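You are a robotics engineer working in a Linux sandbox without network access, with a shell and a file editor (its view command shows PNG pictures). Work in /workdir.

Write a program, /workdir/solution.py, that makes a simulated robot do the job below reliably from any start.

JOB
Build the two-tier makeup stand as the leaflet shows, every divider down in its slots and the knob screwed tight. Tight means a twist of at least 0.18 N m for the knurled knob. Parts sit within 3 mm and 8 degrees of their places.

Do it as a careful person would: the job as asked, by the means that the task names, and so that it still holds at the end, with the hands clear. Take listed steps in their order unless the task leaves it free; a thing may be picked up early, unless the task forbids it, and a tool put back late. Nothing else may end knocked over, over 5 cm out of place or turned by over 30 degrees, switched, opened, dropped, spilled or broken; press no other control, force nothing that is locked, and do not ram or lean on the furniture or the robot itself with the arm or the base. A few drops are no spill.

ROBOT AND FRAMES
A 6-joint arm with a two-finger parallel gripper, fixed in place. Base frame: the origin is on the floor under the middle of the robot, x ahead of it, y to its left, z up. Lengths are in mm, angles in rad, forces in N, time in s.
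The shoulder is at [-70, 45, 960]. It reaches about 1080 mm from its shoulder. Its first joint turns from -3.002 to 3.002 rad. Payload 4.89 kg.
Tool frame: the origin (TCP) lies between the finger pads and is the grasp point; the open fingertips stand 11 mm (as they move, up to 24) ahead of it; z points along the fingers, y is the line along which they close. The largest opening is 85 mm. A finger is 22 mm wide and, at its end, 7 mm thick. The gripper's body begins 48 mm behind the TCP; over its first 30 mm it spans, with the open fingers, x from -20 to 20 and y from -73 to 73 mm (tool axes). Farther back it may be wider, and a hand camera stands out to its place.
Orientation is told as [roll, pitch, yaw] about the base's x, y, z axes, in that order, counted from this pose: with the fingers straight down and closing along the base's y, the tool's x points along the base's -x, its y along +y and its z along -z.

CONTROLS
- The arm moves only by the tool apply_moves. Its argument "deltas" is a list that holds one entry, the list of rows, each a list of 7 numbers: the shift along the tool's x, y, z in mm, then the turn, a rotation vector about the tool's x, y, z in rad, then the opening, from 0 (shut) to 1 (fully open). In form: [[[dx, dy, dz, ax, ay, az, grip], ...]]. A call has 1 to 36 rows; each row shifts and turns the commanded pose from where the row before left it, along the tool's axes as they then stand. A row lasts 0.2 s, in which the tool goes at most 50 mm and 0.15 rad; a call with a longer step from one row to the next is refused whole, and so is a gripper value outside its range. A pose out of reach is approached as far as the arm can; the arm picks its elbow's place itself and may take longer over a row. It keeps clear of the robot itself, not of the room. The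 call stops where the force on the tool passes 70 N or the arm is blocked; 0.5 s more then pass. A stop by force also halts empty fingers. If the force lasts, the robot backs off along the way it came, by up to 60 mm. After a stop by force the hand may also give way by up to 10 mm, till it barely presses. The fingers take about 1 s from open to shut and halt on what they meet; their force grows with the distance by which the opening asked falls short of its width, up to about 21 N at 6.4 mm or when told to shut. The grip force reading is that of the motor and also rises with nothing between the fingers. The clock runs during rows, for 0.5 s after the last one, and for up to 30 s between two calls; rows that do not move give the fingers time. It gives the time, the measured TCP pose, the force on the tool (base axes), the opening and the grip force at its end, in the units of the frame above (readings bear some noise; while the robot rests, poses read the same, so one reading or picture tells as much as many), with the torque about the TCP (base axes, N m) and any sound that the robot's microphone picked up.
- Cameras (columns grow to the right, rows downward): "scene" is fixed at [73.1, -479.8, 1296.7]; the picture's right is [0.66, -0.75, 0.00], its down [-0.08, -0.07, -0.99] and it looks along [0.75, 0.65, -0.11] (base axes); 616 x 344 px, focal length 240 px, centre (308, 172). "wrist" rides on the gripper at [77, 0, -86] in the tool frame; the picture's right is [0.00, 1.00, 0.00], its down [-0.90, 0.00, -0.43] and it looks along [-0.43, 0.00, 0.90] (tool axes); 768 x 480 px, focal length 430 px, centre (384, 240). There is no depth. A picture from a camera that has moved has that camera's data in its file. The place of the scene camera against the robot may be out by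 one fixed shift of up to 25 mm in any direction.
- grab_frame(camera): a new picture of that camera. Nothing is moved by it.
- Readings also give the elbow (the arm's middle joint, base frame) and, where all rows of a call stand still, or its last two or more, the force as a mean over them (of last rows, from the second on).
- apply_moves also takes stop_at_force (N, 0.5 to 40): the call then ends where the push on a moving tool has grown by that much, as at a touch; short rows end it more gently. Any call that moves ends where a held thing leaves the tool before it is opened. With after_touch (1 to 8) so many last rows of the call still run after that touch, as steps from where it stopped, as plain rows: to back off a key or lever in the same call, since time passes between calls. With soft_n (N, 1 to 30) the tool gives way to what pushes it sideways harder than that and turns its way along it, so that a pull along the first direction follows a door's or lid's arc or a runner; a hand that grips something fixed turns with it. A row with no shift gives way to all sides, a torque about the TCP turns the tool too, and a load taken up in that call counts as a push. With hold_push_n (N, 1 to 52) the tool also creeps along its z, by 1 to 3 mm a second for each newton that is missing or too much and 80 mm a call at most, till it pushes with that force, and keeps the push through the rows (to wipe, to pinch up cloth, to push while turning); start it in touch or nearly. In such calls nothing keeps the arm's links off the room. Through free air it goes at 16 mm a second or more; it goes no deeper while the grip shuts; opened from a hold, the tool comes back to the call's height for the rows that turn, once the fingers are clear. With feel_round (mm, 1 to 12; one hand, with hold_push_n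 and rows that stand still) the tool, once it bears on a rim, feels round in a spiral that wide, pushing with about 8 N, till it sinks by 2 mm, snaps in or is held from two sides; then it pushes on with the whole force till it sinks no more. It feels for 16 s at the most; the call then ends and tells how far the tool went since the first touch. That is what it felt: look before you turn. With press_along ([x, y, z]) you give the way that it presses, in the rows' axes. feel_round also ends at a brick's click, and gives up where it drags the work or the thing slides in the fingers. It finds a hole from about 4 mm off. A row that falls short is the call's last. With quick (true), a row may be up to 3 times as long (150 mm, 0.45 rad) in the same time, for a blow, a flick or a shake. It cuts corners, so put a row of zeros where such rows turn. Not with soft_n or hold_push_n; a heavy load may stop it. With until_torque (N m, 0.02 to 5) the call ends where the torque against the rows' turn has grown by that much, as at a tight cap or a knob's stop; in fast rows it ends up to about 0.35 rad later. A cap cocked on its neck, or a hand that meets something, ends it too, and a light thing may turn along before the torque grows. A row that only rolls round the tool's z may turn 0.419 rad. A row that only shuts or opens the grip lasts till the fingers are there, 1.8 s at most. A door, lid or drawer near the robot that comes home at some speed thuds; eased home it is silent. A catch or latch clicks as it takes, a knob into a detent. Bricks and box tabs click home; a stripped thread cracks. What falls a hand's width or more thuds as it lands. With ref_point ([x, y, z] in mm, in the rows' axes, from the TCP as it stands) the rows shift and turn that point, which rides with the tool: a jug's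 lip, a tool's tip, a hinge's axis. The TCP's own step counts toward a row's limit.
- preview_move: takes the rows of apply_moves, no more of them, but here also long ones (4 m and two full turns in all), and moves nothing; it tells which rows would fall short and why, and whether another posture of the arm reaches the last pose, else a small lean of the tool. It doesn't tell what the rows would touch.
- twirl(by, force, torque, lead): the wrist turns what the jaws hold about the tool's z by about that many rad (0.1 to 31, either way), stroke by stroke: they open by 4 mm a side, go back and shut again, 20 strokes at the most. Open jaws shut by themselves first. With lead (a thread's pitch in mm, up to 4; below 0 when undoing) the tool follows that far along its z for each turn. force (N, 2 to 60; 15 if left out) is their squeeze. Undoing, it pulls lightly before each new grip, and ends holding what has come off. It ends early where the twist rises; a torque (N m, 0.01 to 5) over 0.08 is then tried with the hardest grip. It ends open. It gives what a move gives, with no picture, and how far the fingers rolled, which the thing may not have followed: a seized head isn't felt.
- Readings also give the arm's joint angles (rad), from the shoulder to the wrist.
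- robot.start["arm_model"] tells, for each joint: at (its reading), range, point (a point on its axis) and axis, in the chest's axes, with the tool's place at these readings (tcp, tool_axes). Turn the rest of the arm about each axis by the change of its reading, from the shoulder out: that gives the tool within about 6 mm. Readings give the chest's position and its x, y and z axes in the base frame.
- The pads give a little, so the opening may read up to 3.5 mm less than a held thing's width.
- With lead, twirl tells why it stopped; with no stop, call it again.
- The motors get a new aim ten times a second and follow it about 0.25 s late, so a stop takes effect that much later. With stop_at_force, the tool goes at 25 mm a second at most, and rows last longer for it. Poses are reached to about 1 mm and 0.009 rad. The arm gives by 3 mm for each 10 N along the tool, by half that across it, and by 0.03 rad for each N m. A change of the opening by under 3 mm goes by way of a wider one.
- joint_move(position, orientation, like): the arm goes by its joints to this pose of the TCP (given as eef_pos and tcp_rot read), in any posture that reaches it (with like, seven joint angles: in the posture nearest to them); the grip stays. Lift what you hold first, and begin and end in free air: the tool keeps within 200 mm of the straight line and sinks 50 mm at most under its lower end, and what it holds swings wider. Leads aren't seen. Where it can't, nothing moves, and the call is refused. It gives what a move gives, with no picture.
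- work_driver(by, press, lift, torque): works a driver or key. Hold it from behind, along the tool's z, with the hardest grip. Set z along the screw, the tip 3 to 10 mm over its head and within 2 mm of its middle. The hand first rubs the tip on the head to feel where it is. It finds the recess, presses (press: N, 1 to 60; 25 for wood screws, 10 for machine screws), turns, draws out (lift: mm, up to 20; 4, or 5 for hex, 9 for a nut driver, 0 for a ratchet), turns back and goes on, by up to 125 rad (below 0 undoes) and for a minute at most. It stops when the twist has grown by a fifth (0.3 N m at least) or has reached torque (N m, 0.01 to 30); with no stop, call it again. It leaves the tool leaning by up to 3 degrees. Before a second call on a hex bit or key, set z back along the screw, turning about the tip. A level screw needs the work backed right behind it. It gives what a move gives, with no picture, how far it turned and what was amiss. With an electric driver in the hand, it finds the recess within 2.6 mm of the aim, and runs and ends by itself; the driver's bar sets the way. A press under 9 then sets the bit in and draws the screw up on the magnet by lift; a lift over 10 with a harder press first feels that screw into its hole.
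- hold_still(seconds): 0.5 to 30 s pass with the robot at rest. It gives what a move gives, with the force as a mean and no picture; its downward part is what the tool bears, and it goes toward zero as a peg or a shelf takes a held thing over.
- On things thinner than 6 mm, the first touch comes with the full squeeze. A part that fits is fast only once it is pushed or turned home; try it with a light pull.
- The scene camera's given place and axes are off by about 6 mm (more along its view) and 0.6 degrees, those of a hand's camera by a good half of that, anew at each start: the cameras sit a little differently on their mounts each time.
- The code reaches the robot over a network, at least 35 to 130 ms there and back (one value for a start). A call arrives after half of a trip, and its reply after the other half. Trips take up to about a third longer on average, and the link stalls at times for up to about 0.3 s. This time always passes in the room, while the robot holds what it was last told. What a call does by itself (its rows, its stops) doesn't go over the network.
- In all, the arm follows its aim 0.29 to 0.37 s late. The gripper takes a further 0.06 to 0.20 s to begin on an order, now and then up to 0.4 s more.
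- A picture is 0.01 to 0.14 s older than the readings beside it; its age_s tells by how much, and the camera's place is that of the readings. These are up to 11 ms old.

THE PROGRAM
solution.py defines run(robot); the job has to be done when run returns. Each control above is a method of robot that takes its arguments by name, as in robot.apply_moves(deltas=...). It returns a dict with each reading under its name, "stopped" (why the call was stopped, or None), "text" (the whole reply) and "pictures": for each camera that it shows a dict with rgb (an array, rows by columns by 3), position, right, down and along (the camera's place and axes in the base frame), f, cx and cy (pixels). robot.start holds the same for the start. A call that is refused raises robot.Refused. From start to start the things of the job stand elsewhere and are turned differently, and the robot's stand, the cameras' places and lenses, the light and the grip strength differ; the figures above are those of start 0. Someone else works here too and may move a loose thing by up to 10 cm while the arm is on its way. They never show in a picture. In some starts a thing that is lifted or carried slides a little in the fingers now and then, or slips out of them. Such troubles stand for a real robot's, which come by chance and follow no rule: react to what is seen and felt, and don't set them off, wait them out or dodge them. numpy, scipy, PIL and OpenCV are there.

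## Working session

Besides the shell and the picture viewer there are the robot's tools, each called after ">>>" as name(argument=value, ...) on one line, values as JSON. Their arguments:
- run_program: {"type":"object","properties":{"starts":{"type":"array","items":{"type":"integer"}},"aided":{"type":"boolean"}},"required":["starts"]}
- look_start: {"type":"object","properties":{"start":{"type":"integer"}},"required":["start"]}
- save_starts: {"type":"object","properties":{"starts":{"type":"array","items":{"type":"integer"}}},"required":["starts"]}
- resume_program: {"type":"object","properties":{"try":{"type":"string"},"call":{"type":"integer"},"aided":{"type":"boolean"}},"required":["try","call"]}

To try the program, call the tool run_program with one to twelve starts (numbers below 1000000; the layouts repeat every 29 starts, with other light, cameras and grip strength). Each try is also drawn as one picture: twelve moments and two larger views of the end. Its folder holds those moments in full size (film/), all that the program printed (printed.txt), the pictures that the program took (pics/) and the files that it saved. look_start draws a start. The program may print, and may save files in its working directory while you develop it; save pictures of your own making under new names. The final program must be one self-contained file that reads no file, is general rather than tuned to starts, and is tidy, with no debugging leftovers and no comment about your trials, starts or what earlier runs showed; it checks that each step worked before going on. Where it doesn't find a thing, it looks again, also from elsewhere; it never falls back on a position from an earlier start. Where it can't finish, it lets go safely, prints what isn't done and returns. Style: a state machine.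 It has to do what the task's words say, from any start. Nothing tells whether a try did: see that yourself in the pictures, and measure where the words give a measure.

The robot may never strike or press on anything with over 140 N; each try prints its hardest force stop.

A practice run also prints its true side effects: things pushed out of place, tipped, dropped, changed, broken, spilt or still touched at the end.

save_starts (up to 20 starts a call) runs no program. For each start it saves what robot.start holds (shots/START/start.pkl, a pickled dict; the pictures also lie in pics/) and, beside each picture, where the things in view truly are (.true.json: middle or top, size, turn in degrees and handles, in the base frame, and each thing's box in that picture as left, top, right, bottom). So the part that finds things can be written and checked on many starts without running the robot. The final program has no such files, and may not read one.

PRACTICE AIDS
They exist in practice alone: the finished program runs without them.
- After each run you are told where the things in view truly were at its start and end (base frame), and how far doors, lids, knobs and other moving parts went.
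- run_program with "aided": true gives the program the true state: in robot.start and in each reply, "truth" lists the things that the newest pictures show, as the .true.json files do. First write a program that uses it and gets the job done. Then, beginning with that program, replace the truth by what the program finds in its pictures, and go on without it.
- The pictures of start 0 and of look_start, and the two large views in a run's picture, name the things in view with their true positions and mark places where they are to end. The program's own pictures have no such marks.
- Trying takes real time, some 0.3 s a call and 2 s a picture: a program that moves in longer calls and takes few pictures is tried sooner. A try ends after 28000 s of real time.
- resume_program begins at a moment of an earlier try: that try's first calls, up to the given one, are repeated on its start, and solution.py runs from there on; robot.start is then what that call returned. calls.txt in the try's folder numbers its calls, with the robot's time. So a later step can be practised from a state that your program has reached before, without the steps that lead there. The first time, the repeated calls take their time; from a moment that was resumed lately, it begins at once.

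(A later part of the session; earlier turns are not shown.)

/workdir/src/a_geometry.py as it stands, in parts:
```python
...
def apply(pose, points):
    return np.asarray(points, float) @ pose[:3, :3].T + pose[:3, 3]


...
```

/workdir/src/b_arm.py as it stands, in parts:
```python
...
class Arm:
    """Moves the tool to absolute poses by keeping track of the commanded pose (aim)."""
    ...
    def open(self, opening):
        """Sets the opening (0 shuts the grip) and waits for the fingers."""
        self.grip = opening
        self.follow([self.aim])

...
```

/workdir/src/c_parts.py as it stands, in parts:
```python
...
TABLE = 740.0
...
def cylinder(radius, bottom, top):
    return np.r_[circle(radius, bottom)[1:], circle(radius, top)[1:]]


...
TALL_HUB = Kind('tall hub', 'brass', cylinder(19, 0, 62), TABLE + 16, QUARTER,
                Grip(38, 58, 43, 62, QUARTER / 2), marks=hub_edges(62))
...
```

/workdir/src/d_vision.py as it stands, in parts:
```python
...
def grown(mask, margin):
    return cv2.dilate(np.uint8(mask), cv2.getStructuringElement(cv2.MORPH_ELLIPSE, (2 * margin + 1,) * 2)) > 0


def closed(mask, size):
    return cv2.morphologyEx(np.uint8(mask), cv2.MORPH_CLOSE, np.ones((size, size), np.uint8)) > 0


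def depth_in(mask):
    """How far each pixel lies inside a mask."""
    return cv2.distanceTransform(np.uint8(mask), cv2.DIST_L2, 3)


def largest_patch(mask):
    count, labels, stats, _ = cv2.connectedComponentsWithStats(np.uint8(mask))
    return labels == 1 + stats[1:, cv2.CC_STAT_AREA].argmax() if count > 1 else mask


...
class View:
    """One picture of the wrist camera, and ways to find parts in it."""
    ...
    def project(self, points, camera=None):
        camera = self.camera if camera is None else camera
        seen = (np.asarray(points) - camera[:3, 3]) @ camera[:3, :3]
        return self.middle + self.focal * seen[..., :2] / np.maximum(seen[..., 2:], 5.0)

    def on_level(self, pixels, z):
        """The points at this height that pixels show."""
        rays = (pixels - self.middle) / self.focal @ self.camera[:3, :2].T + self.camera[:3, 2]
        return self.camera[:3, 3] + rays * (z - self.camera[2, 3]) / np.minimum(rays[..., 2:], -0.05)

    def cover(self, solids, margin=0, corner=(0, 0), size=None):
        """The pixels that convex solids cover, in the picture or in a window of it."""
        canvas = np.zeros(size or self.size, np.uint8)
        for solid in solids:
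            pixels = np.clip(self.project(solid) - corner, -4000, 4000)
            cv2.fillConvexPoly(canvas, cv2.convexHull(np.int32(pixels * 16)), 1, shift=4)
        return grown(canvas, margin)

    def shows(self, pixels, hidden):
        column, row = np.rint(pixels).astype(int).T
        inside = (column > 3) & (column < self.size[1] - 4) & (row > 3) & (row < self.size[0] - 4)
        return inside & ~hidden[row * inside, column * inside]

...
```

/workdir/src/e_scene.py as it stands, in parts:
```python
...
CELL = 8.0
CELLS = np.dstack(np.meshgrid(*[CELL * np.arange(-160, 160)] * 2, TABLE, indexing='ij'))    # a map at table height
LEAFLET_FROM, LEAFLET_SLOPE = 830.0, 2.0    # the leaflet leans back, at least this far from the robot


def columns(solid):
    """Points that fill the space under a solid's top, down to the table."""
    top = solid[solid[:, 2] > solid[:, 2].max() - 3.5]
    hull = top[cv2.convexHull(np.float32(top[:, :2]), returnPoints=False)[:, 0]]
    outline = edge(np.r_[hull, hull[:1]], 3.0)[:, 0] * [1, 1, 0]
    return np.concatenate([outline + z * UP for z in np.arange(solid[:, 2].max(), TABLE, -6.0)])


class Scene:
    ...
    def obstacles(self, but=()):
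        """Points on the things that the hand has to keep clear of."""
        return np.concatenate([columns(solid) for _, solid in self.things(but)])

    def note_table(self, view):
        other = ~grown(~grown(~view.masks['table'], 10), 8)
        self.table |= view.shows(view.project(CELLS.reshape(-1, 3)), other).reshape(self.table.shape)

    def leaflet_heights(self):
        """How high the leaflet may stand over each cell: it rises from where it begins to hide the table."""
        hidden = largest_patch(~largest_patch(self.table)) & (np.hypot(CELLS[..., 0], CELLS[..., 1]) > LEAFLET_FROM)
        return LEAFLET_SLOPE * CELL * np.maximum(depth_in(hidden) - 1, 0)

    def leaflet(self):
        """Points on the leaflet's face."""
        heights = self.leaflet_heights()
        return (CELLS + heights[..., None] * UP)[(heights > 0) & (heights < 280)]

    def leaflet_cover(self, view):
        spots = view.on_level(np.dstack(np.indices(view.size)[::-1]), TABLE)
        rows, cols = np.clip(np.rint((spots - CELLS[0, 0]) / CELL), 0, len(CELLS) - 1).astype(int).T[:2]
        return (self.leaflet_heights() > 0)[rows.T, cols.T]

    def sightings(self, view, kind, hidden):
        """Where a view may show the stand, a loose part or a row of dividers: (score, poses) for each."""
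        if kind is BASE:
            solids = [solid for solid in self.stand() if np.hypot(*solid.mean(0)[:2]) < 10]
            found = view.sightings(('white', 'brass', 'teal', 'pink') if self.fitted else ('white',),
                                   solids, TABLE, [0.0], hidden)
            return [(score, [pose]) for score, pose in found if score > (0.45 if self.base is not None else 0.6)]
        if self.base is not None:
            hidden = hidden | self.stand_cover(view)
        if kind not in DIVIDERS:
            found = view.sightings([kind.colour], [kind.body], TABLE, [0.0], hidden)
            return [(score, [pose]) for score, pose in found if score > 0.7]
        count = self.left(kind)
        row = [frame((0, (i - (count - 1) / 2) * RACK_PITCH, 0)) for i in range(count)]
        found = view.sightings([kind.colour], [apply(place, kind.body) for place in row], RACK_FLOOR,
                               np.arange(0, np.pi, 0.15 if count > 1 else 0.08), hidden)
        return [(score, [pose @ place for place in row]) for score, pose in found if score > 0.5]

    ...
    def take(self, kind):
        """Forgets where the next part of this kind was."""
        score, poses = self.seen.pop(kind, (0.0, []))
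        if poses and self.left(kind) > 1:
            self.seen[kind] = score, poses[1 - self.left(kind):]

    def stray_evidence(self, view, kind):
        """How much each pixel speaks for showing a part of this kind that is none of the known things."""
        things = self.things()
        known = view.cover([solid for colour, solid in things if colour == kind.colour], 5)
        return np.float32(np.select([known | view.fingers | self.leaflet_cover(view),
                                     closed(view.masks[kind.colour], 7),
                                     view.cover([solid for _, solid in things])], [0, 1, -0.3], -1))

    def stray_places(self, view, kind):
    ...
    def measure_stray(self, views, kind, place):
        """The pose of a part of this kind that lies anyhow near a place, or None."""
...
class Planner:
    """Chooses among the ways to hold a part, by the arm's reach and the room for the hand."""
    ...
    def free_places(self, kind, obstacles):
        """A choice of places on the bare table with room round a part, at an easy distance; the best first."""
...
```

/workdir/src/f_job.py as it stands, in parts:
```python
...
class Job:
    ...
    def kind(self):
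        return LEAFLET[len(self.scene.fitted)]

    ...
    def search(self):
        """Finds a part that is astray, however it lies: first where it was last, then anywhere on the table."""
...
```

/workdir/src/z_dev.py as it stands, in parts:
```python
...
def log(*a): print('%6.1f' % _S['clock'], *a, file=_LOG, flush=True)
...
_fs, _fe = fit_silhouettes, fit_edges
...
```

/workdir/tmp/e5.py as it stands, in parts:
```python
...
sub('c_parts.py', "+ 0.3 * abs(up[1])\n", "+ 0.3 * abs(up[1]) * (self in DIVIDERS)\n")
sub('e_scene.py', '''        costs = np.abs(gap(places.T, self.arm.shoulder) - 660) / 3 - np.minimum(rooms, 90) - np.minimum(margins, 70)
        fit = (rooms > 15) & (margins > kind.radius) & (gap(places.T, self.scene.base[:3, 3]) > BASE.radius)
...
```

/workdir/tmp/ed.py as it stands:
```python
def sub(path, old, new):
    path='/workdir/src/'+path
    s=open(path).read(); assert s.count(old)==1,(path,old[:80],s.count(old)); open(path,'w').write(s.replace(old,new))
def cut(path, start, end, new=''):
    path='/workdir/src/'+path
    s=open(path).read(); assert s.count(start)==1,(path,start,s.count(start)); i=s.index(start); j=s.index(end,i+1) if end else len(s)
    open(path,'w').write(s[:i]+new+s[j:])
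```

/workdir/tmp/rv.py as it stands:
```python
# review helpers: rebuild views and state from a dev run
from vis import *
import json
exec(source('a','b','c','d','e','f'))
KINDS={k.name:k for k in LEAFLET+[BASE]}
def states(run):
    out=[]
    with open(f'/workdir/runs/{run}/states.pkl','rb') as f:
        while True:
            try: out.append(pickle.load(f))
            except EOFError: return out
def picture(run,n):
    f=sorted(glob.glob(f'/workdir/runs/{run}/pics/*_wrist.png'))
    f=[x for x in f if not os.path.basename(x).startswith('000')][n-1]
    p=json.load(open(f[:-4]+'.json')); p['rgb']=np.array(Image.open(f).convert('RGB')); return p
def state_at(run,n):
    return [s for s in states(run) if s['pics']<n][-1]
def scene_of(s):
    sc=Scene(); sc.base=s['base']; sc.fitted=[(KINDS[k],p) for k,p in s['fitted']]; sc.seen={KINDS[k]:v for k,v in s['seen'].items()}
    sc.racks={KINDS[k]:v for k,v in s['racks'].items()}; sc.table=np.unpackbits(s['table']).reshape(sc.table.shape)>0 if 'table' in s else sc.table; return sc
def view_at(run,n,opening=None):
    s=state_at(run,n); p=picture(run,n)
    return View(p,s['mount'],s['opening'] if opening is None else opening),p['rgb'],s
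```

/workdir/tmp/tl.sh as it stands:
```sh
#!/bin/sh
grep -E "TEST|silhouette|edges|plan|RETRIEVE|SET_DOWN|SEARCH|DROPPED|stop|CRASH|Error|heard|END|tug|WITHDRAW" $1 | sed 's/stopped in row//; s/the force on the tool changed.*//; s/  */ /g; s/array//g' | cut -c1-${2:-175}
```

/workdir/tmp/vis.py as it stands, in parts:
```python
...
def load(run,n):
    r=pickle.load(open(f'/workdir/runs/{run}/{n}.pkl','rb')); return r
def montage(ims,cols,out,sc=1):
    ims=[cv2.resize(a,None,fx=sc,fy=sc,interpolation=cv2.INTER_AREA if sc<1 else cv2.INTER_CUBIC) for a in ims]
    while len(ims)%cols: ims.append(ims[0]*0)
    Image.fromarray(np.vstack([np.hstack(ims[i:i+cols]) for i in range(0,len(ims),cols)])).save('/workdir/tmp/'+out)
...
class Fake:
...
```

```bash
cd /workdir; cat tmp/vis.py; cat tmp/sm.py; sh tmp/tl.sh runs/020_start10/log.txt 150 | tail -70
```

```text
import pickle,sys,glob,os,time
import numpy as np,cv2
from PIL import Image
np.set_printoptions(precision=2,suppress=True,linewidth=200)
def source(*names):
    return ''.join(open(f).read() for n in names for f in sorted(glob.glob(f'/workdir/src/{n}_*.py')))
def load(run,n):
    r=pickle.load(open(f'/workdir/runs/{run}/{n}.pkl','rb')); return r
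def montage(ims,cols,out,sc=1):
    ims=[cv2.resize(a,None,fx=sc,fy=sc,interpolation=cv2.INTER_AREA if sc<1 else cv2.INTER_CUBIC) for a in ims]
    while len(ims)%cols: ims.append(ims[0]*0)
    Image.fromarray(np.vstack([np.hstack(ims[i:i+cols]) for i in range(0,len(ims),cols)])).save('/workdir/tmp/'+out)
def showmask(v,rgb):
    o=(rgb*0.45).astype(np.uint8)
    for c,col in dict(white=(255,255,255),brass=(255,200,0),teal=(0,255,220),pink=(255,80,200)).items(): o[v.masks[c]]=col
    return o
def overlay(v,rgb,kind,pose,hidden,sc=3,pad=25,size=None,text=''):
    pieces=v.outline(kind,pose)
    if kind.marks is not None: pieces=np.r_[pieces,kind.marks]
    P=np.asarray(pieces)@pose[:3,:3].T+pose[:3,3]
    uv=v.project(P.mean(1)); c=(uv.min(0)+uv.max(0))/2; h=size or (np.ptp(uv,axis=0).max()/2+pad); N=400; s=N/2/h
    M=np.array([[s,0,N/2-s*c[0]],[0,s,N/2-s*c[1]]])
    o=cv2.warpAffine(rgb,M,(N,N),flags=cv2.INTER_CUBIC)
    vis=v.shows(uv,hidden)
    for p,k in zip(uv@M[:,:2].T+M[:,2],vis): cv2.circle(o,(int(p[0]*16),int(p[1]*16)),12,(255,0,0) if k else (0,0,255),-1,cv2.LINE_AA,4)
    cv2.putText(o,text,(3,16),0,0.5,(255,255,0),1,cv2.LINE_AA)
    return o
def layouts():
    import json
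    out={}
    for n in range(29):
        d=f'/workdir/shots/{n}'; s=pickle.load(open(d+'/start.pkl','rb')); T={}
        for f in glob.glob(d+'/pics/*.true.json')+glob.glob(d+'/*.true.json'):
            D={}
            for t in json.load(open(f))['things']: D.setdefault(t['name'],[]).append(t)
            for k,v in D.items():
                if len(v)>len(T.get(k,[])): T[k]=v
        out[n]=(s,T)
    return out
class Fake:
    def __init__(s,start): s.start=start
# summary of dev logs: python3 sm.py RUNNUMBER
import sys,glob,re,collections
for d in sorted(glob.glob('/workdir/runs/%03d_*'%int(sys.argv[1])),key=lambda d:int(d.split('start')[1])):
    try: L=open(d+'/log.txt').read().split('\n')
    except OSError: print(d,'no log'); continue
    ev=[]; cnt=collections.Counter(); part=0
    for l in L:
        m=re.match(r'\s*([\d.]+) #(\d+) p(\d+) ([A-Z_]+) (.*?) w',l)
        if m:
            t,n,p,st,k=m.groups()
            if st=='LOCATE' and prev=='INSPECT': cnt.clear()
            cnt[st]+=1; prev=st
            if st in('DROPPED','WITHDRAW','BRING_NEARER','RESEAT') or st=='FIND_STAND' and k!='upper tier' or cnt[st]>1 and st in('SURVEY','CALIBRATE_CAMERA','LOCATE','CARRY','FIND_STAND') and not(st=='CARRY' and ev and ev[-1].startswith('WITH')):
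                u=re.search(r'under ([\d.]+)',l)
                ev.append('%s(%s #%s p%s%s)'%(st[:8],k,n,p,' z'+u.group(1) if u and st in('WITHDRAW','DROPPED') else ''))
            if st=='FINISH': ev.append('DONE')
        elif 'GAVE UP' in l or 'CRASH' in l: ev.append(l.strip())
        elif 'sound' in l or 'hear' in l: ev.append(l.strip()[:60])
        elif 'END real' in l: ev.append(' '.join(l.split()))
    print(d.split('/')[-1],' '.join(ev)[:int(sys.argv[2]) if len(sys.argv)>2 else 700])
 66.8 #35 heard: thud
 66.8 TEST drop short divider at 162 from the base
 66.8 #35 p15 DROPPED short divider w9.9 under 902.0 F [-0.5 -0.5 0. ]
 66.8 #35 p15 SEARCH short divider w9.9 F [-0.5 -0.5 0. ]
 81.8 p19 silhouette [635.73 383. ] mid[644.9 388.8 743.3] up[0.02 1.00 0.03] low 740.0 err(0.9 0.8 1.3 y0.2 t90) match 0.99
 81.8 p19 edges 3 short divider mid[644.3 388.6 743.7] up[0.01 1.00 0.02] low 741.1 err(0.3 0.6 1.7 y0.2 t90) share 0.97 dz 1.1
 81.8 p19 edges 3 short divider mid[645.0 388.3 742.0] up[0.00 1.00 0.00] low 740.0 err(1.0 0.3 0.0 y0.0 t90) share 0.79 dz 0.0
 81.8 #43 p19 RETRIEVE short divider w85.4 F [-0.5 0.6 0.5]
 81.8 plan ('width 60', ([-0.54, 0.62, 0. ]), ([ 2.75, -0.95, 0. ]), 'mid[288.0 480.0 760.0] up[-0.00 0.00 -1.00] low 740.0 err(-356.0 92.0 18.0 y8.5 
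 101.7 #54 p23 SET_DOWN short divider w59.7 under 757.7 F [-0.2 0. -0.5]
 117.4 #59 stop [269.2, 487.9, 767.1] [-0.2, 1.2, -0.1] 16: 
 122.8 #63 p24 SEARCH short divider w72.6 F [-0.4 -1.1 -0.2]
 141.1 p28 silhouette [288.7 480.33] mid[289.0 480.7 760.3] up[0.01 0.02 1.00] low 740.0 err(1.0 0.7 0.3 y0.7 t0) match 0.92
 141.1 p28 edges 3 short divider mid[288.6 480.3 761.3] up[-0.00 0.01 1.00] low 741.3 err(0.6 0.3 1.3 y0.8 t0) share 0.99 dz 1.4
 141.1 p28 edges 3 short divider mid[288.5 480.3 760.0] up[-0.00 0.00 1.00] low 740.0 err(0.5 0.3 -0.0 y1.1 t0) share 0.87 dz 0.0
 141.1 TEST OK short divider
 162.9 #84 heard: thud, thud
 162.9 TEST drop tall hub at 129 from the base
 162.9 #84 p32 DROPPED tall hub w44.2 under 902.0 F [-0.5 0.2 -0.5]
 162.9 #84 p32 SEARCH tall hub w44.2 F [-0.5 0.2 -0.5]
 177.4 p36 silhouette [191.18 574.75] mid[193.7 575.0 760.1] up[-1.00 0.05 0.04] low 740.0 err(-0.3 0.0 1.1 y-36.3 t90) match 0.81
 177.4 p36 edges 3 tall hub mid[194.2 575.0 759.7] up[-1.00 0.05 0.00] low 740.7 err(0.2 0.0 0.7 y-3.0 t90) share 0.89 dz 1.4
 177.4 p36 edges 3 tall hub mid[194.3 575.0 759.0] up[-0.00 1.00 0.00] low 740.0 err(0.3 -0.0 0.0 y-0.1 t90) share 0.86 dz 0.0
 177.4 #92 p36 RETRIEVE tall hub w84.7 F [-0.1 -0.1 0.1]
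 177.4 plan ('width 38', ([ 2.95, -0.75, -0. ]), ([0.39, 0.82, 0. ]), 'mid[448.0 256.0 771.0] up[0.00 0.00 1.00] low 740.0 err(254.0 -319.0 12.0 y33.5
 196.8 #103 p40 SET_DOWN tall hub w37.2 under 808.8 F [-0.1 0.4 -1.1]
 211.1 #108 stop [439.1, 251.4, 780.7] [1.0, -0.2, 0.9] 16: 
 216.6 #112 p41 SEARCH tall hub w50.4 F [ 0.2 -0.6 0.3]
 233.1 p45 silhouette [459.36 261.07] mid[451.2 256.3 771.3] up[0.02 0.00 1.00] low 740.0 match 0.58
 233.1 p45 edges 3 tall hub mid[450.4 255.9 772.7] up[-0.00 -0.01 1.00] low 741.5 share 0.57 dz 1.8
 233.1 p45 edges 3 tall hub mid[450.1 256.3 771.0] up[-0.00 0.00 1.00] low 740.0 share 0.46 dz 0.0
 246.6 p49 silhouette [217.07 143.08] mid[413.4 -156.0 759.9] up[-1.00 0.09 0.03] low 740.0 match 0.00
 246.6 p49 edges 3 tall hub mid[413.4 -156.0 759.9] up[-1.00 0.09 0.03] low 740.0 share 0.00 dz 0.0
 246.6 p49 edges 3 tall hub mid[413.4 -156.0 759.0] up[0.00 1.00 0.00] low 740.0 share 0.00 dz 0.0
 261.9 p53 silhouette [385.94 143.38] mid[451.5 255.0 772.2] up[-0.07 0.01 1.00] low 740.0 match 0.73
 261.9 p53 edges 3 tall hub mid[451.0 256.3 772.0] up[-0.00 -0.01 1.00] low 740.9 share 0.78 dz 1.6
 261.9 p53 edges 3 tall hub mid[451.4 256.2 771.0] up[0.00 0.00 1.00] low 740.0 share 0.68 dz 0.0
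 261.9 TEST OK tall hub
 287.3 #149 heard: thud
 287.3 TEST drop tall divider at 127 from the base
 287.3 #149 p57 DROPPED tall divider w10.2 under 902.0 F [ 0. -0.2 -0.1]
 287.3 #149 p57 SEARCH tall divider w10.2 F [ 0. -0.2 -0.1]
 302.8 p61 silhouette [551.74 634.41] mid[563.2 647.8 743.0] up[-0.01 1.00 0.02] low 740.0 match 0.99
 302.8 p61 edges 3 tall divider mid[563.1 647.6 743.2] up[0.00 1.00 0.02] low 740.6 share 0.90 dz 0.8
 302.8 p61 edges 3 tall divider mid[563.2 648.0 742.0] up[0.00 1.00 0.00] low 740.0 share 0.81 dz 0.0
 302.8 #157 p61 RETRIEVE tall divider w85.1 F [ 0.7 -0.5 -0.5]
 302.8 plan ('width 60', ([-1.06, -0.75, -0. ]), ([-0.39, 0.82, -0. ]), 'mid[352.0 64.0 781.0] up[1.00 0.00 0.00] low 740.0 ')
 323.3 #167 p64 SET_DOWN tall divider w60.3 under 758.0 F [-0.4 0.2 0.1]
 426.2 #212 heard: thud
 427.9 #213 p65 SEARCH tall divider w71.8 F [ 0.2 -0.1 0.5]
 502.9 TEST FAILED (no tall divider is to be seen) tall divider
 502.9 END real 509 cpu 36 pics 88
```

```bash
cd /workdir/tmp; cat > t23.py <<'EOF'
from rv import *
ims=[]
for run in sys.argv[1:]:
    S=states(run); s=S[-1]; sc=scene_of(s)
    h=sc.leaflet_heights(); im=np.dstack([np.clip(h,0,255),sc.table*120,largest_patch(sc.table)*120]).astype(np.uint8)
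    st=pickle.load(open('/workdir/shots/%d/start.pkl'%(int(run.split('start')[1])%29),'rb')); arm=Arm(Fake(st)); pl=Planner(arm,sc)
    for p in sc.obstacles(): im[int(p[0]/8+160.5),int(p[1]/8+160.5)]=255
    for p in pl.free_places(TALL_HUB,sc.obstacles()): im[int(p[0]/8+160.5),int(p[1]/8+160.5)]=(255,255,0)
    im[160,160]=(255,0,255)
    ims.append(im[100:,100:])
montage(ims,2,'m.png',2.5)
EOF
python3 t23.py 020_start10 020_start7 020_start1 020_start13; ls ../runs/020_start10 ../runs/020_start10/film
```

```text
../runs/020_start10:
calls.txt
film
film.png
log.txt
pics
printed.txt
solution.py
states.pkl

../runs/020_start10/film:
00_0s.png
01_24s.png
02_46s.png
03_73s.png
04_110s.png
05_137s.png
06_177s.png
07_217s.png
08_274s.png
09_352s.png
10_415s.png
11_503s.png
```

View /workdir/tmp/m.png

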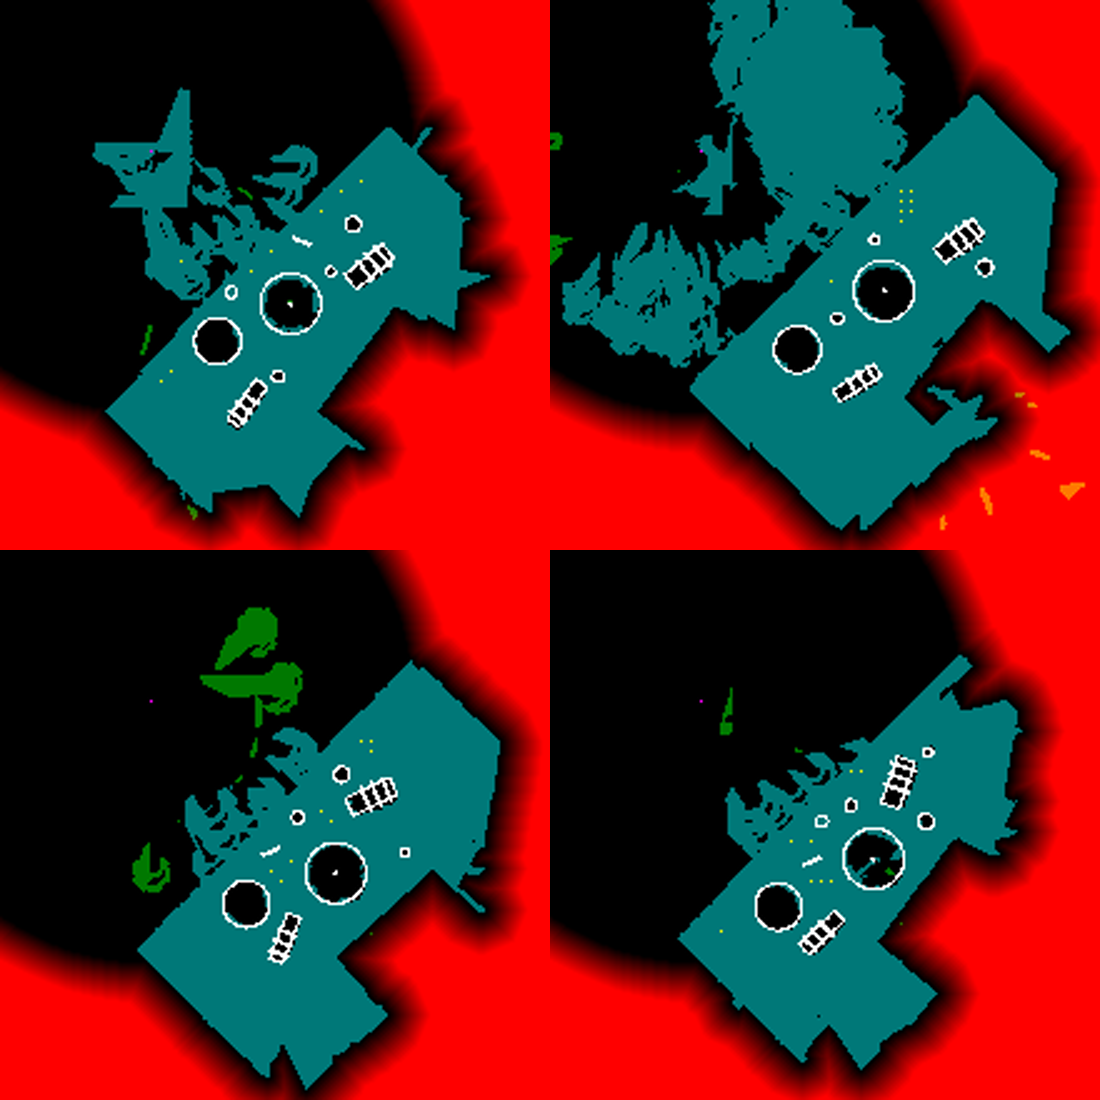

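```bash
cd /workdir/tmp; cat > t24.py <<'EOF'
from rv import *
ims=[]
for run,n in (('020_start10',1),('020_start10',2),('020_start10',43),('020_start7',2),('020_start1',3),('020_start13',2)):
    v,rgb,s=view_at(run,n,85.3)
    o=rgb.copy(); o[v.masks['table']]=(0,200,200); o[v.masks['brass']]=(255,255,0)
    ims+=[rgb,o]
montage(ims,4,'m.png',0.5)
EOF
python3 t24.py
```

```text
(no output)
```

View /workdir/tmp/m.png

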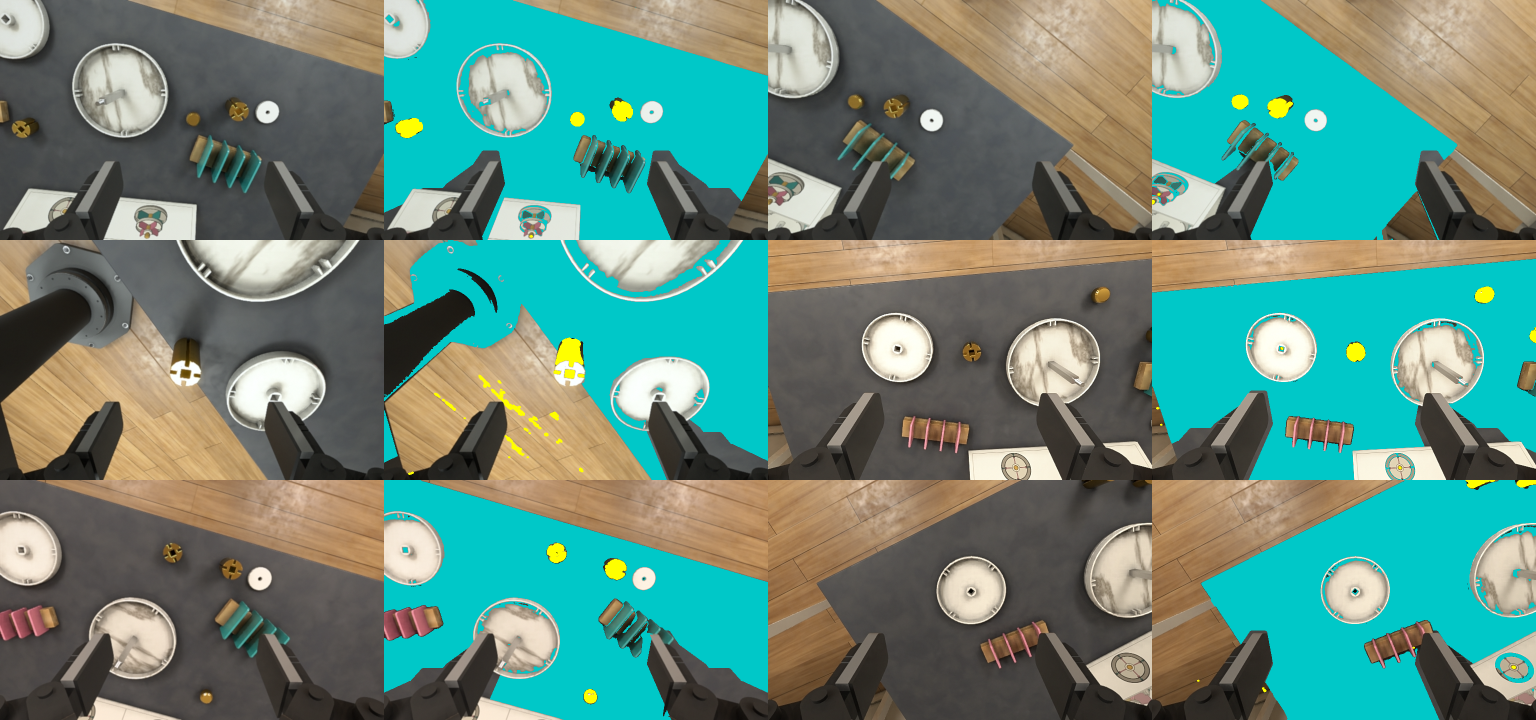

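```bash
cd /workdir/tmp; cat > t25.py <<'EOF'
from rv import *
ims=[]
for run in sys.argv[1:]:
    S=states(run); s=[x for x in S if x['state']=='choose_grip'][0]
    N=min(len(glob.glob(f'/workdir/runs/{run}/pics/*_wrist.png'))-1,70)
    ever=np.zeros(CELLS.shape[:2],bool); sweep=ever.copy()
    for n in range(1,N+1):
        st=state_at(run,n)
        if st['state'] not in('survey','calibrate_camera','locate','search','inspect'): continue
        view=View(picture(run,n),st['mount'],85.3)
        other = ~grown(~grown(~view.masks['table'], 10), 8) | view.cover([cylinder(250,0,TABLE)])
        b=view.shows(view.project(CELLS.reshape(-1, 3)), other).reshape(ever.shape)
        ever|=b
        if st['state']=='survey': sweep|=b
    im=np.dstack([sweep*200,ever*120,largest_patch(ever)*120]).astype(np.uint8)
    for p in scene_of(s).obstacles(): im[int(p[0]/8+160.5),int(p[1]/8+160.5)]=255
    im[160,160]=(255,0,255)
    ims.append(im[130:,130:])
montage(ims,4,'m.png',2)
EOF
python3 t25.py 020_start10 020_start1 020_start13 019_start0 019_start12 019_start15 019_start22 019_start24 019_start30 019_start32 019_start4 019_start49
```

```text
(no output)
```

View /workdir/tmp/m.png

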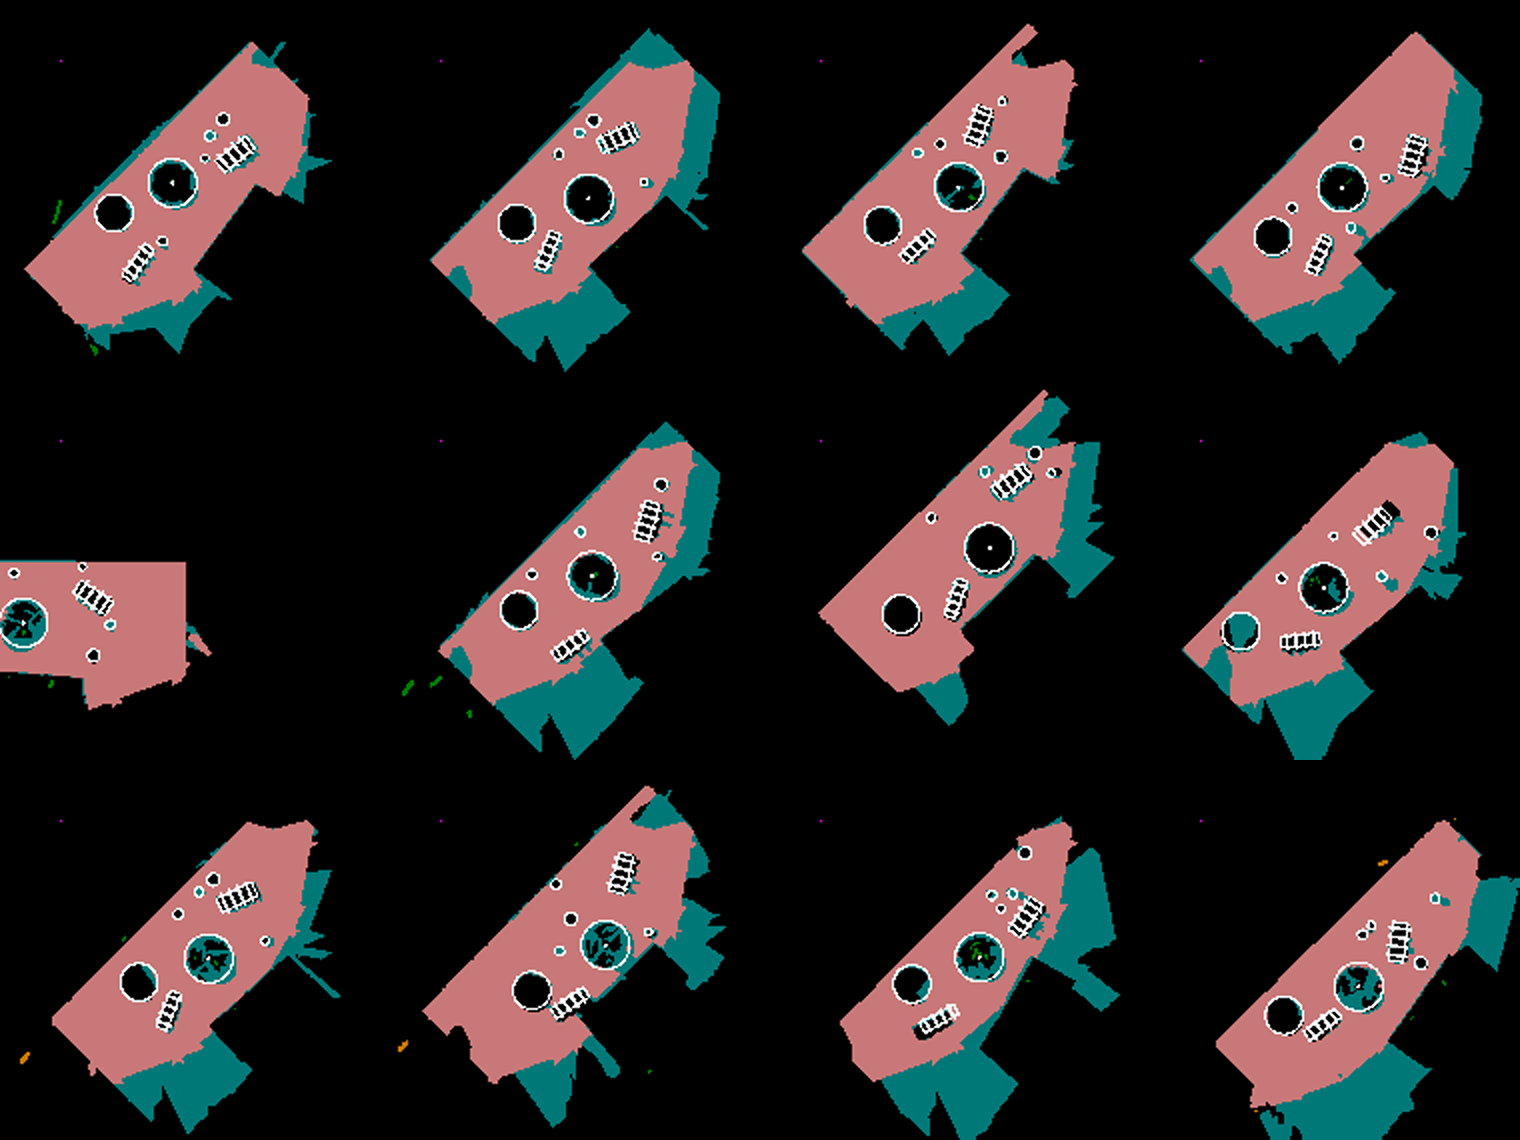

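```bash
cd /workdir/tmp; sh tl.sh ../runs/020_start7/log.txt 170 | head -12; cat > t26.py <<'EOF'
from rv import *
ims=[picture('020_start7',n)['rgb'][90:390,234:534] for n in range(int(sys.argv[1]),int(sys.argv[1])+4)]
montage(ims,4,'m.png',1.25)
EOF
python3 t26.py 15
```

```text
 61.5 #33 heard: thud
 61.5 TEST drop short divider at 275 from the base
 61.5 #33 p14 DROPPED short divider w10.1 under 902.0 F [-0.1 0.9 -0.3]
 61.5 #33 p14 SEARCH short divider w10.1 F [-0.1 0.9 -0.3]
 76.7 p18 silhouette [694.06 469. ] mid[692.1 469.5 771.4] up[0.86 0.43 0.27] low 740.0 err(-5.9 -1.5 11.4 y3.8 t60) match 0.39
 76.7 p18 edges 3 short divider mid[692.5 468.9 771.5] up[0.84 0.47 0.28] low 740.6 err(-5.5 -2.1 11.5 y1.6 t60) share 0.21 dz 1.0
 154.7 p40 silhouette [846. 674.49] mid[772.4 690.3 760.9] up[0.17 -0.64 0.75] low 740.0 err(59.4 146.3 -5.1 y12.5 t0) match 0.00
 154.7 p40 edges 3 short divider mid[772.4 690.3 760.9] up[0.17 -0.64 0.75] low 740.0 err(59.4 146.3 -5.1 y12.5 t0) share 0.00 dz 0.0
 163.8 TEST FAILED (no short divider is to be seen) short divider
 181.8 #101 heard: thud
 181.8 TEST drop tall hub at 149 from the base
 181.8 #101 p45 DROPPED tall hub w44.7 under 902.0 F [-0.2 0.2 0. ]
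```

View /workdir/tmp/m.png

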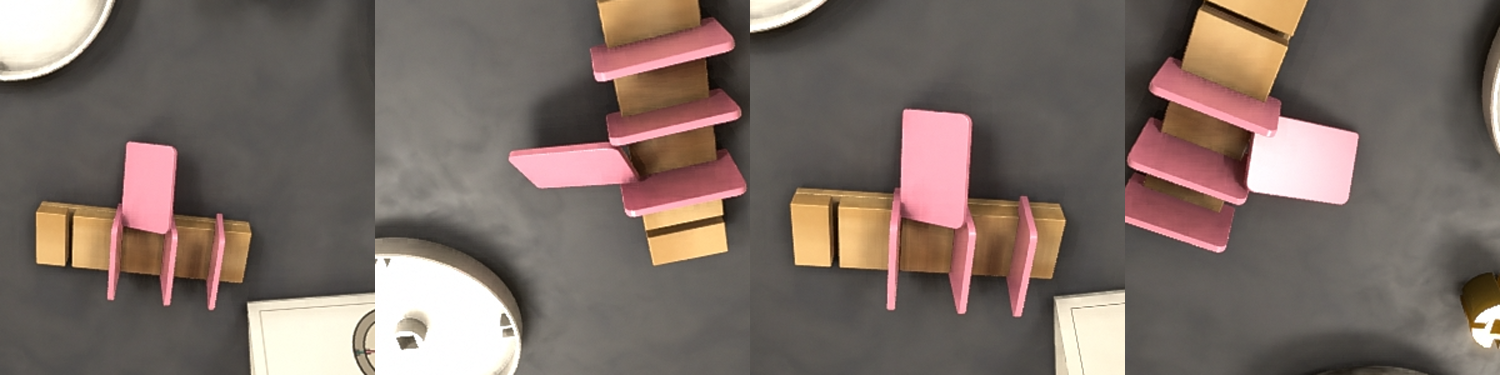

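```bash
cd /workdir/tmp; cat > e1.py <<'EOF'
from ed import *
sub('e_scene.py', '''LEAFLET_FROM, LEAFLET_SLOPE = 830.0, 2.0    # the leaflet leans back, at least this far from the robot
''', '''LEAFLET_FROM, LEAFLET_SLOPE = 830.0, 2.0    # the leaflet leans back, at least this far from the robot
ROBOT_FOOT = cylinder(250, 0, TABLE)        # it is as grey as the table
''')
sub('e_scene.py', '''def columns(solid):''', '''def cells_at(points):
    """The indices of the map's cells under these points."""
    cells = np.clip(np.rint((points - CELLS[0, 0]) / CELL), 0, len(CELLS) - 1).astype(int)
    return cells[..., 0], cells[..., 1]


def columns(solid):''')
cut('e_scene.py', '    def note_table(self, view):', '    def leaflet(self):', '''    def note_table(self, view):
        other = ~grown(~grown(~view.masks['table'], 10), 8) | view.cover([ROBOT_FOOT])
        self.table |= view.shows(view.project(CELLS.reshape(-1, 3)), other).reshape(self.table.shape)

    def table_top(self):
        """The cells of the table, bare or not, as far as it has been seen and the leaflet doesn't hide it."""
        return ~largest_patch(~largest_patch(self.table))

    def leaflet_heights(self):
        """How high the leaflet may stand over each cell: it rises from where it begins to hide the table."""
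        hidden = ~self.table_top() & (np.hypot(CELLS[..., 0], CELLS[..., 1]) > LEAFLET_FROM)
        return LEAFLET_SLOPE * CELL * np.maximum(depth_in(hidden) - 1, 0)

''')
cut('e_scene.py', '    def leaflet_cover(self, view):', '    def sightings(self, view, kind, hidden):', '''    def beyond_table(self, view):
        """The pixels that show the leaflet or the room."""
        return ~grown(self.table_top(), 1)[cells_at(view.on_level(np.dstack(np.indices(view.size)[::-1]), TABLE))]

''')
sub('e_scene.py', '''        return np.float32(np.select([known | view.fingers | self.leaflet_cover(view),
                                     closed(view.masks[kind.colour], 7),
                                     view.cover([solid for _, solid in things])], [0, 1, -0.3], -1))
''', '''        bare = view.masks['table'] & ~view.cover([solid for _, solid in things])
        return np.float32(np.select([known | view.fingers | self.beyond_table(view),
                                     closed(view.masks[kind.colour], 7), bare], [0, 1, -1], -0.3))
''')
EOF
python3 e1.py; cat > t27.py <<'EOF'
# re-measure strays from recorded views: python3 t27.py run [run ...]
from rv import *
import re
_fs=fit_silhouettes; _fe=fit_edges
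def fit_silhouettes(*a):
    r=_fs(*a); print('   sil',apply(r[0],a[2].middle),r[0][2,:3],'match %.2f'%r[1]); R.append(r[0]); return r
def fit_edges(s,kind,*a,**k):
    r=_fe(s,kind,*a,**k); print('   edg',apply(r[0],kind.middle),r[0][2,:3],'share %.2f'%r[1]); R.append(r[0]); return r
ims=[]
for run in sys.argv[1:]:
    run,_,only=run.partition(':')
    L=open(f'/workdir/runs/{run}/log.txt').read().split('\n')
    table=np.zeros(CELLS.shape[:2],bool); done=0
    for i,l in enumerate(L):
        m=re.search(r'p(\d+) silhouette \[\s*([-\d.]+)\s+([-\d.]+)\s*\] (.*)',l)
        if not m: continue
        last=int(m.group(1))
        if only and str(last) not in only.split(','): continue
        name=re.search(r'edges 3 (.*?) mid',L[i+1]).group(1); kind=KINDS[name]
        s=state_at(run,last); sc=scene_of(s); sc.take(kind); sc.table=table
        for n in range(done+1,last+1):
            st=state_at(run,n)
            if st['state'] in('survey','calibrate_camera','locate','search','inspect'): sc.note_table(View(picture(run,n),st['mount'],85.3))
        done=last
        vs=[View(picture(run,n),s['mount'],85.3) for n in range(last-2,last+1)]
        print(run,last,name,m.group(4)); R=[]
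        p=sc.measure_stray(vs,kind,np.array([float(m.group(2)),float(m.group(3)),TABLE+20])); print('   ->',p is not None)
        for v,n in zip(vs,range(last-2,last+1)):
            e=sc.stray_evidence(v,kind); rgb=picture(run,n)['rgb']
            o=rgb.copy(); o[e==0]//=3; o[...,2][e==0]=120
            for c in cv2.findContours(np.uint8(e>0),cv2.RETR_LIST,cv2.CHAIN_APPROX_NONE)[0]: cv2.drawContours(o,[c],0,(255,255,0),1)
            cv2.polylines(o,[cv2.convexHull(np.int32(v.project(apply(R[-1],kind.body))*16))],True,(255,0,0) if p is None else (0,255,0),1,cv2.LINE_AA,4)
            ims.append(o[120:360,264:504])
montage(ims,6,'m.png',1)
EOF
python3 t27.py 020_start7:18 020_start10:19,28,36,45,53,61 020_start1 020_start13 2>&1 | cut -c1-170
```

```text
020_start7 18 short divider mid[692.1 469.5 771.4] up[0.86 0.43 0.27] low 740.0 err(-5.9 -1.5 11.4 y3.8 t60) match 0.39
   -> True
Traceback (most recent call last):
  File "/workdir/tmp/t27.py", line 32, in <module>
    cv2.polylines(o,[cv2.convexHull(np.int32(v.project(apply(R[-1],kind.body))*16))],True,(255,0,0) if p is None else (0,255,0),1,cv2.LINE_AA,4)
                                                             ~^^^^
IndexError: list index out of range
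```

View /workdir/tmp/m.png

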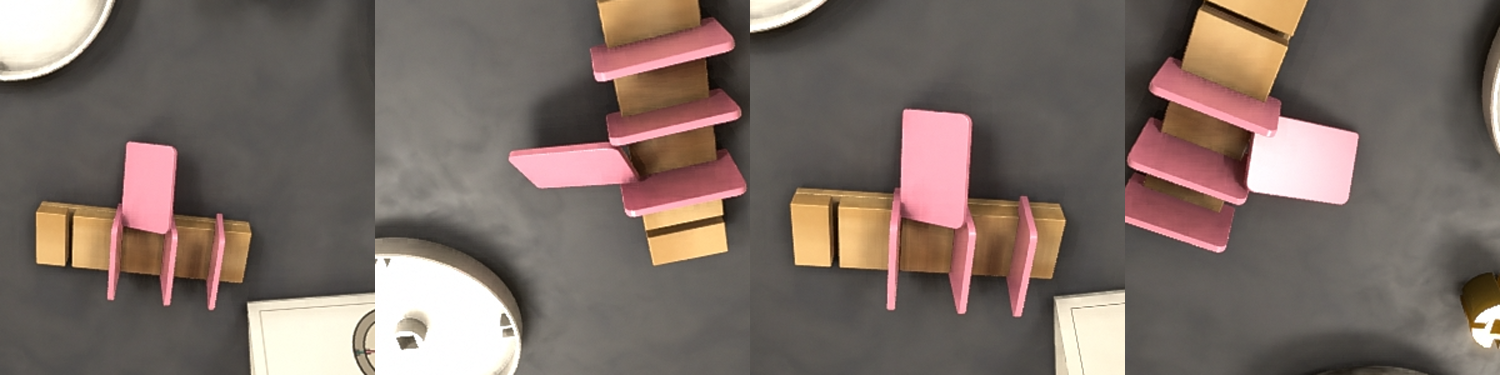

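```bash
cd /workdir/tmp; sed -i 's/^ims=\[\]$/import rv; rv.fit_silhouettes=fit_silhouettes; rv.fit_edges=fit_edges\nims=[]/' t27.py; python3 t27.py 020_start7:18 020_start10:19,28,36,45,53,61 020_start1 020_start13 2>&1 | cut -c1-170 | sed 's/  */ /g'
```

```text
020_start7 18 short divider mid[692.1 469.5 771.4] up[0.86 0.43 0.27] low 740.0 err(-5.9 -1.5 11.4 y3.8 t60) match 0.39
 sil [698.44 471.53 760.06] [ 0.3 0.81 -0.5 ] match 0.70
 edg [698. 470.84 760.46] [ 0.31 0.81 -0.5 ] share 0.99
 -> True
020_start10 19 short divider mid[644.9 388.8 743.3] up[0.02 1.00 0.03] low 740.0 err(0.9 0.8 1.3 y0.2 t90) match 0.99
 sil [644.79 388.89 743.45] [0.04 1. 0.02] match 0.99
 edg [644.34 388.59 743.69] [0.01 1. 0.02] share 0.98
 edg [644.97 388.26 742. ] [0. 1. 0.] share 0.79
 -> True
020_start10 28 short divider mid[289.0 480.7 760.3] up[0.01 0.02 1.00] low 740.0 err(1.0 0.7 0.3 y0.7 t0) match 0.92
 sil [288.79 480.61 760.44] [ 0.02 -0.02 -1. ] match 0.96
 edg [288.63 480.25 761.2 ] [ 0. -0.01 -1. ] share 0.98
 edg [288.48 480.31 759.99] [0. 0. 1.] share 0.86
 -> True
020_start10 36 tall hub mid[193.7 575.0 760.1] up[-1.00 0.05 0.04] low 740.0 err(-0.3 0.0 1.1 y-36.3 t90) match 0.81
 sil [194.27 575.29 759.39] [-0.95 0.31 -0.01] match 0.90
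 edg [194.17 575. 759.69] [-0.95 0.31 -0. ] share 0.89
 edg [194.25 574.96 759. ] [0. 1. 0.] share 0.86
 -> True
020_start10 45 tall hub mid[451.2 256.3 771.3] up[0.02 0.00 1.00] low 740.0 match 0.58
 sil [450.93 256.3 771.61] [0.03 0.01 1. ] match 0.82
 edg [450.36 255.88 772.99] [ 0. -0. 1.] share 0.68
 edg [449.94 256.22 771. ] [0. 0. 1.] share 0.47
 -> True
020_start10 53 tall hub mid[451.5 255.0 772.2] up[-0.07 0.01 1.00] low 740.0 match 0.73
 sil [368.8 193.79 862.38] [-0.4 -0.48 0.78] match 0.15
 edg [367.63 195.12 862.37] [-0.4 -0.46 0.79] share 0.26
 -> False
020_start10 61 tall divider mid[563.2 647.8 743.0] up[-0.01 1.00 0.02] low 740.0 match 0.99
 sil [563.47 647.7 743. ] [ 0.02 1. -0.01] match 0.99
 edg [563.14 647.55 743.18] [-0. 1. -0.02] share 0.91
 edg [563.17 647.93 742. ] [-0. -1. 0.] share 0.81
 -> True
020_start1 18 short divider mid[634.2 503.1 743.3] up[-0.02 1.00 0.05] low 740.0 err(0.2 0.1 1.3 y0.4 t90) match 0.95
 sil [634. 503.11 743.63] [-0.02 1. 0.05] match 0.95
 edg [633.6 503.22 743.2 ] [-0. 1. -0.] share 0.95
 edg [633.79 503.62 742. ] [-0. -1. 0.] share 0.84
 -> True
020_start1 27 short divider mid[480.8 383.8 761.0] up[0.03 -0.02 -1.00] low 740.0 match 0.95
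 sil [481.04 383.58 760.9 ] [-0.04 0.01 1. ] match 0.97
 edg [480.88 383.4 761.3 ] [0. 0.01 1. ] share 0.99
 edg [480.93 383.41 759.99] [0. 0. 1.] share 0.92
 -> True
020_start1 35 tall hub mid[326.8 553.3 759.7] up[-0.96 -0.28 -0.02] low 740.0 match 0.84
 sil [325.79 553.55 759.37] [-0.87 0.49 0.01] match 0.92
 edg [325.62 553.14 760.37] [-0.87 0.49 -0.01] share 0.71
 edg [326.13 553.36 759. ] [-0. 1. 0.] share 0.62
 -> True
020_start1 43 tall hub mid[385.3 577.3 771.3] up[0.01 0.01 1.00] low 740.0 match 0.50
 sil [385.21 577.35 771.32] [0.01 0.01 1. ] match 0.76
 edg [384.88 576.75 771.98] [0. 0. 1.] share 0.65
 edg [385.09 576.97 771. ] [0. 0. 1.] share 0.58
 -> True
020_start1 52 tall hub mid[-205.3 456.2 777.2] up[0.19 0.06 0.98] low 743.0 match -1.00
 sil [-200.18 415.99 771. ] [0. 0. 1.] match 0.00
 edg [-200.18 415.99 771. ] [0. 0. 1.] share 0.00
 edg [-200.18 415.99 771. ] [0. 0. 1.] share 0.00
 -> False
020_start1 55 tall hub mid[83.2 821.0 766.9] up[-0.70 0.65 0.28] low 740.0 match 0.00
 sil [-252.5 432.27 771. ] [0. 0. 1.] match 0.00
 edg [-252.5 432.27 771. ] [0. 0. 1.] share 0.00
 edg [-252.5 432.27 771. ] [0. 0. 1.] share 0.00
 -> False
020_start1 77 tall divider mid[421.7 638.2 743.0] up[-0.02 1.00 0.00] low 740.0 match 0.87
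 sil [421.72 638.09 742.19] [-0. 1. 0.01] match 0.94
 edg [421.51 637.51 742.58] [-0.01 1. -0.02] share 0.93
 edg [421.31 637.61 742. ] [-0. -1. 0.] share 0.88
 -> True
020_start1 85 tall divider mid[705.2 127.8 742.9] up[-0.02 1.00 0.01] low 740.0 match 0.65
 sil [705.01 127.7 742.91] [-0.02 1. 0.01] match 0.87
 edg [705.01 127.5 743.58] [-0. 1. 0.04] share 0.92
 edg [704.85 127.96 742. ] [-0. 1. 0.] share 0.80
 -> True
020_start1 93 tall divider mid[702.3 127.7 770.9] up[0.02 0.01 1.00] low 740.0 match 0.85
 sil [702.26 127.82 770.79] [-0.02 0.01 -1. ] match 0.90
 edg [702.31 127.56 771.06] [-0. 0. -1.] share 0.97
 edg [702.14 127.54 769.99] [-0. -0. 1.] share 0.90
 -> True
020_start13 19 short divider mid[670.1 461.3 743.6] up[-0.02 1.00 -0.05] low 740.0 err(0.1 0.3 1.6 y0.1 t90) match 0.97
 sil [670.2 461.35 743.15] [-0.02 1. 0.02] match 0.98
 edg [670.23 461.12 743.26] [-0. 1. -0.02] share 0.96
 edg [670.43 461.03 742. ] [-0. -1. 0.] share 0.91
 -> True
020_start13 28 short divider mid[511.5 350.8 743.3] up[-0.03 1.00 0.02] low 740.0 err(-0.5 -0.2 1.3 y-0.3 t90) match 0.99
 sil [511.71 350.82 742.96] [-0.02 1. 0.01] match 0.99
 edg [511.42 350.79 743.26] [-0.01 1. 0. ] share 0.98
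 edg [511.65 351.19 742. ] [-0. 1. 0.] share 0.87
 -> True
020_start13 37 short divider mid[511.7 354.0 761.4] up[-0.05 -0.01 -1.00] low 740.1 match 0.96
 sil [511.82 354.06 760.87] [ 0.03 -0. -1. ] match 0.97
 edg [511.82 353.85 761.32] [ 0. -0. -1.] share 0.99
 edg [511.86 353.84 759.99] [0. 0. 1.] share 0.95
 -> True
020_start13 45 tall hub mid[437.9 283.9 759.7] up[-0.98 0.18 -0.02] low 740.0 match 0.82
 sil [438.1 284.02 759.79] [-0.94 0.35 0.03] match 0.93
 edg [437.92 283.69 759.99] [-0.94 0.35 0. ] share 0.82
 edg [437.82 283.74 759. ] [-0. 1. 0.] share 0.76
 -> True
020_start13 53 tall hub mid[385.0 385.7 771.5] up[0.02 0.01 1.00] low 740.0 match 0.63
 sil [385.05 385.7 771.57] [0.02 0.02 1. ] match 0.82
 edg [384.38 385.02 772.53] [0.01 0. 1. ] share 0.81
 edg [384.67 385.12 771. ] [-0. 0. 1.] share 0.73
 -> True
020_start13 61 tall divider mid[351.3 597.3 753.7] up[0.00 0.92 0.39] low 740.0 match 1.00
 sil [351.36 597.41 753.88] [ 0.01 0.92 -0.39] match 0.99
 edg [351.18 597.13 754.09] [ 0. 0.92 -0.39] share 0.98
 -> True
020_start13 70 tall divider mid[704.7 65.6 770.5] up[0.01 -0.01 -1.00] low 740.0 match 0.90
 sil [704.57 65.67 770.6 ] [ 0.02 -0.01 -1. ] match 0.94
 edg [704.57 65.66 770.9 ] [-0. 0. -1.] share 0.89
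 edg [704.49 65.65 769.99] [-0. -0. 1.] share 0.88
 -> True
```

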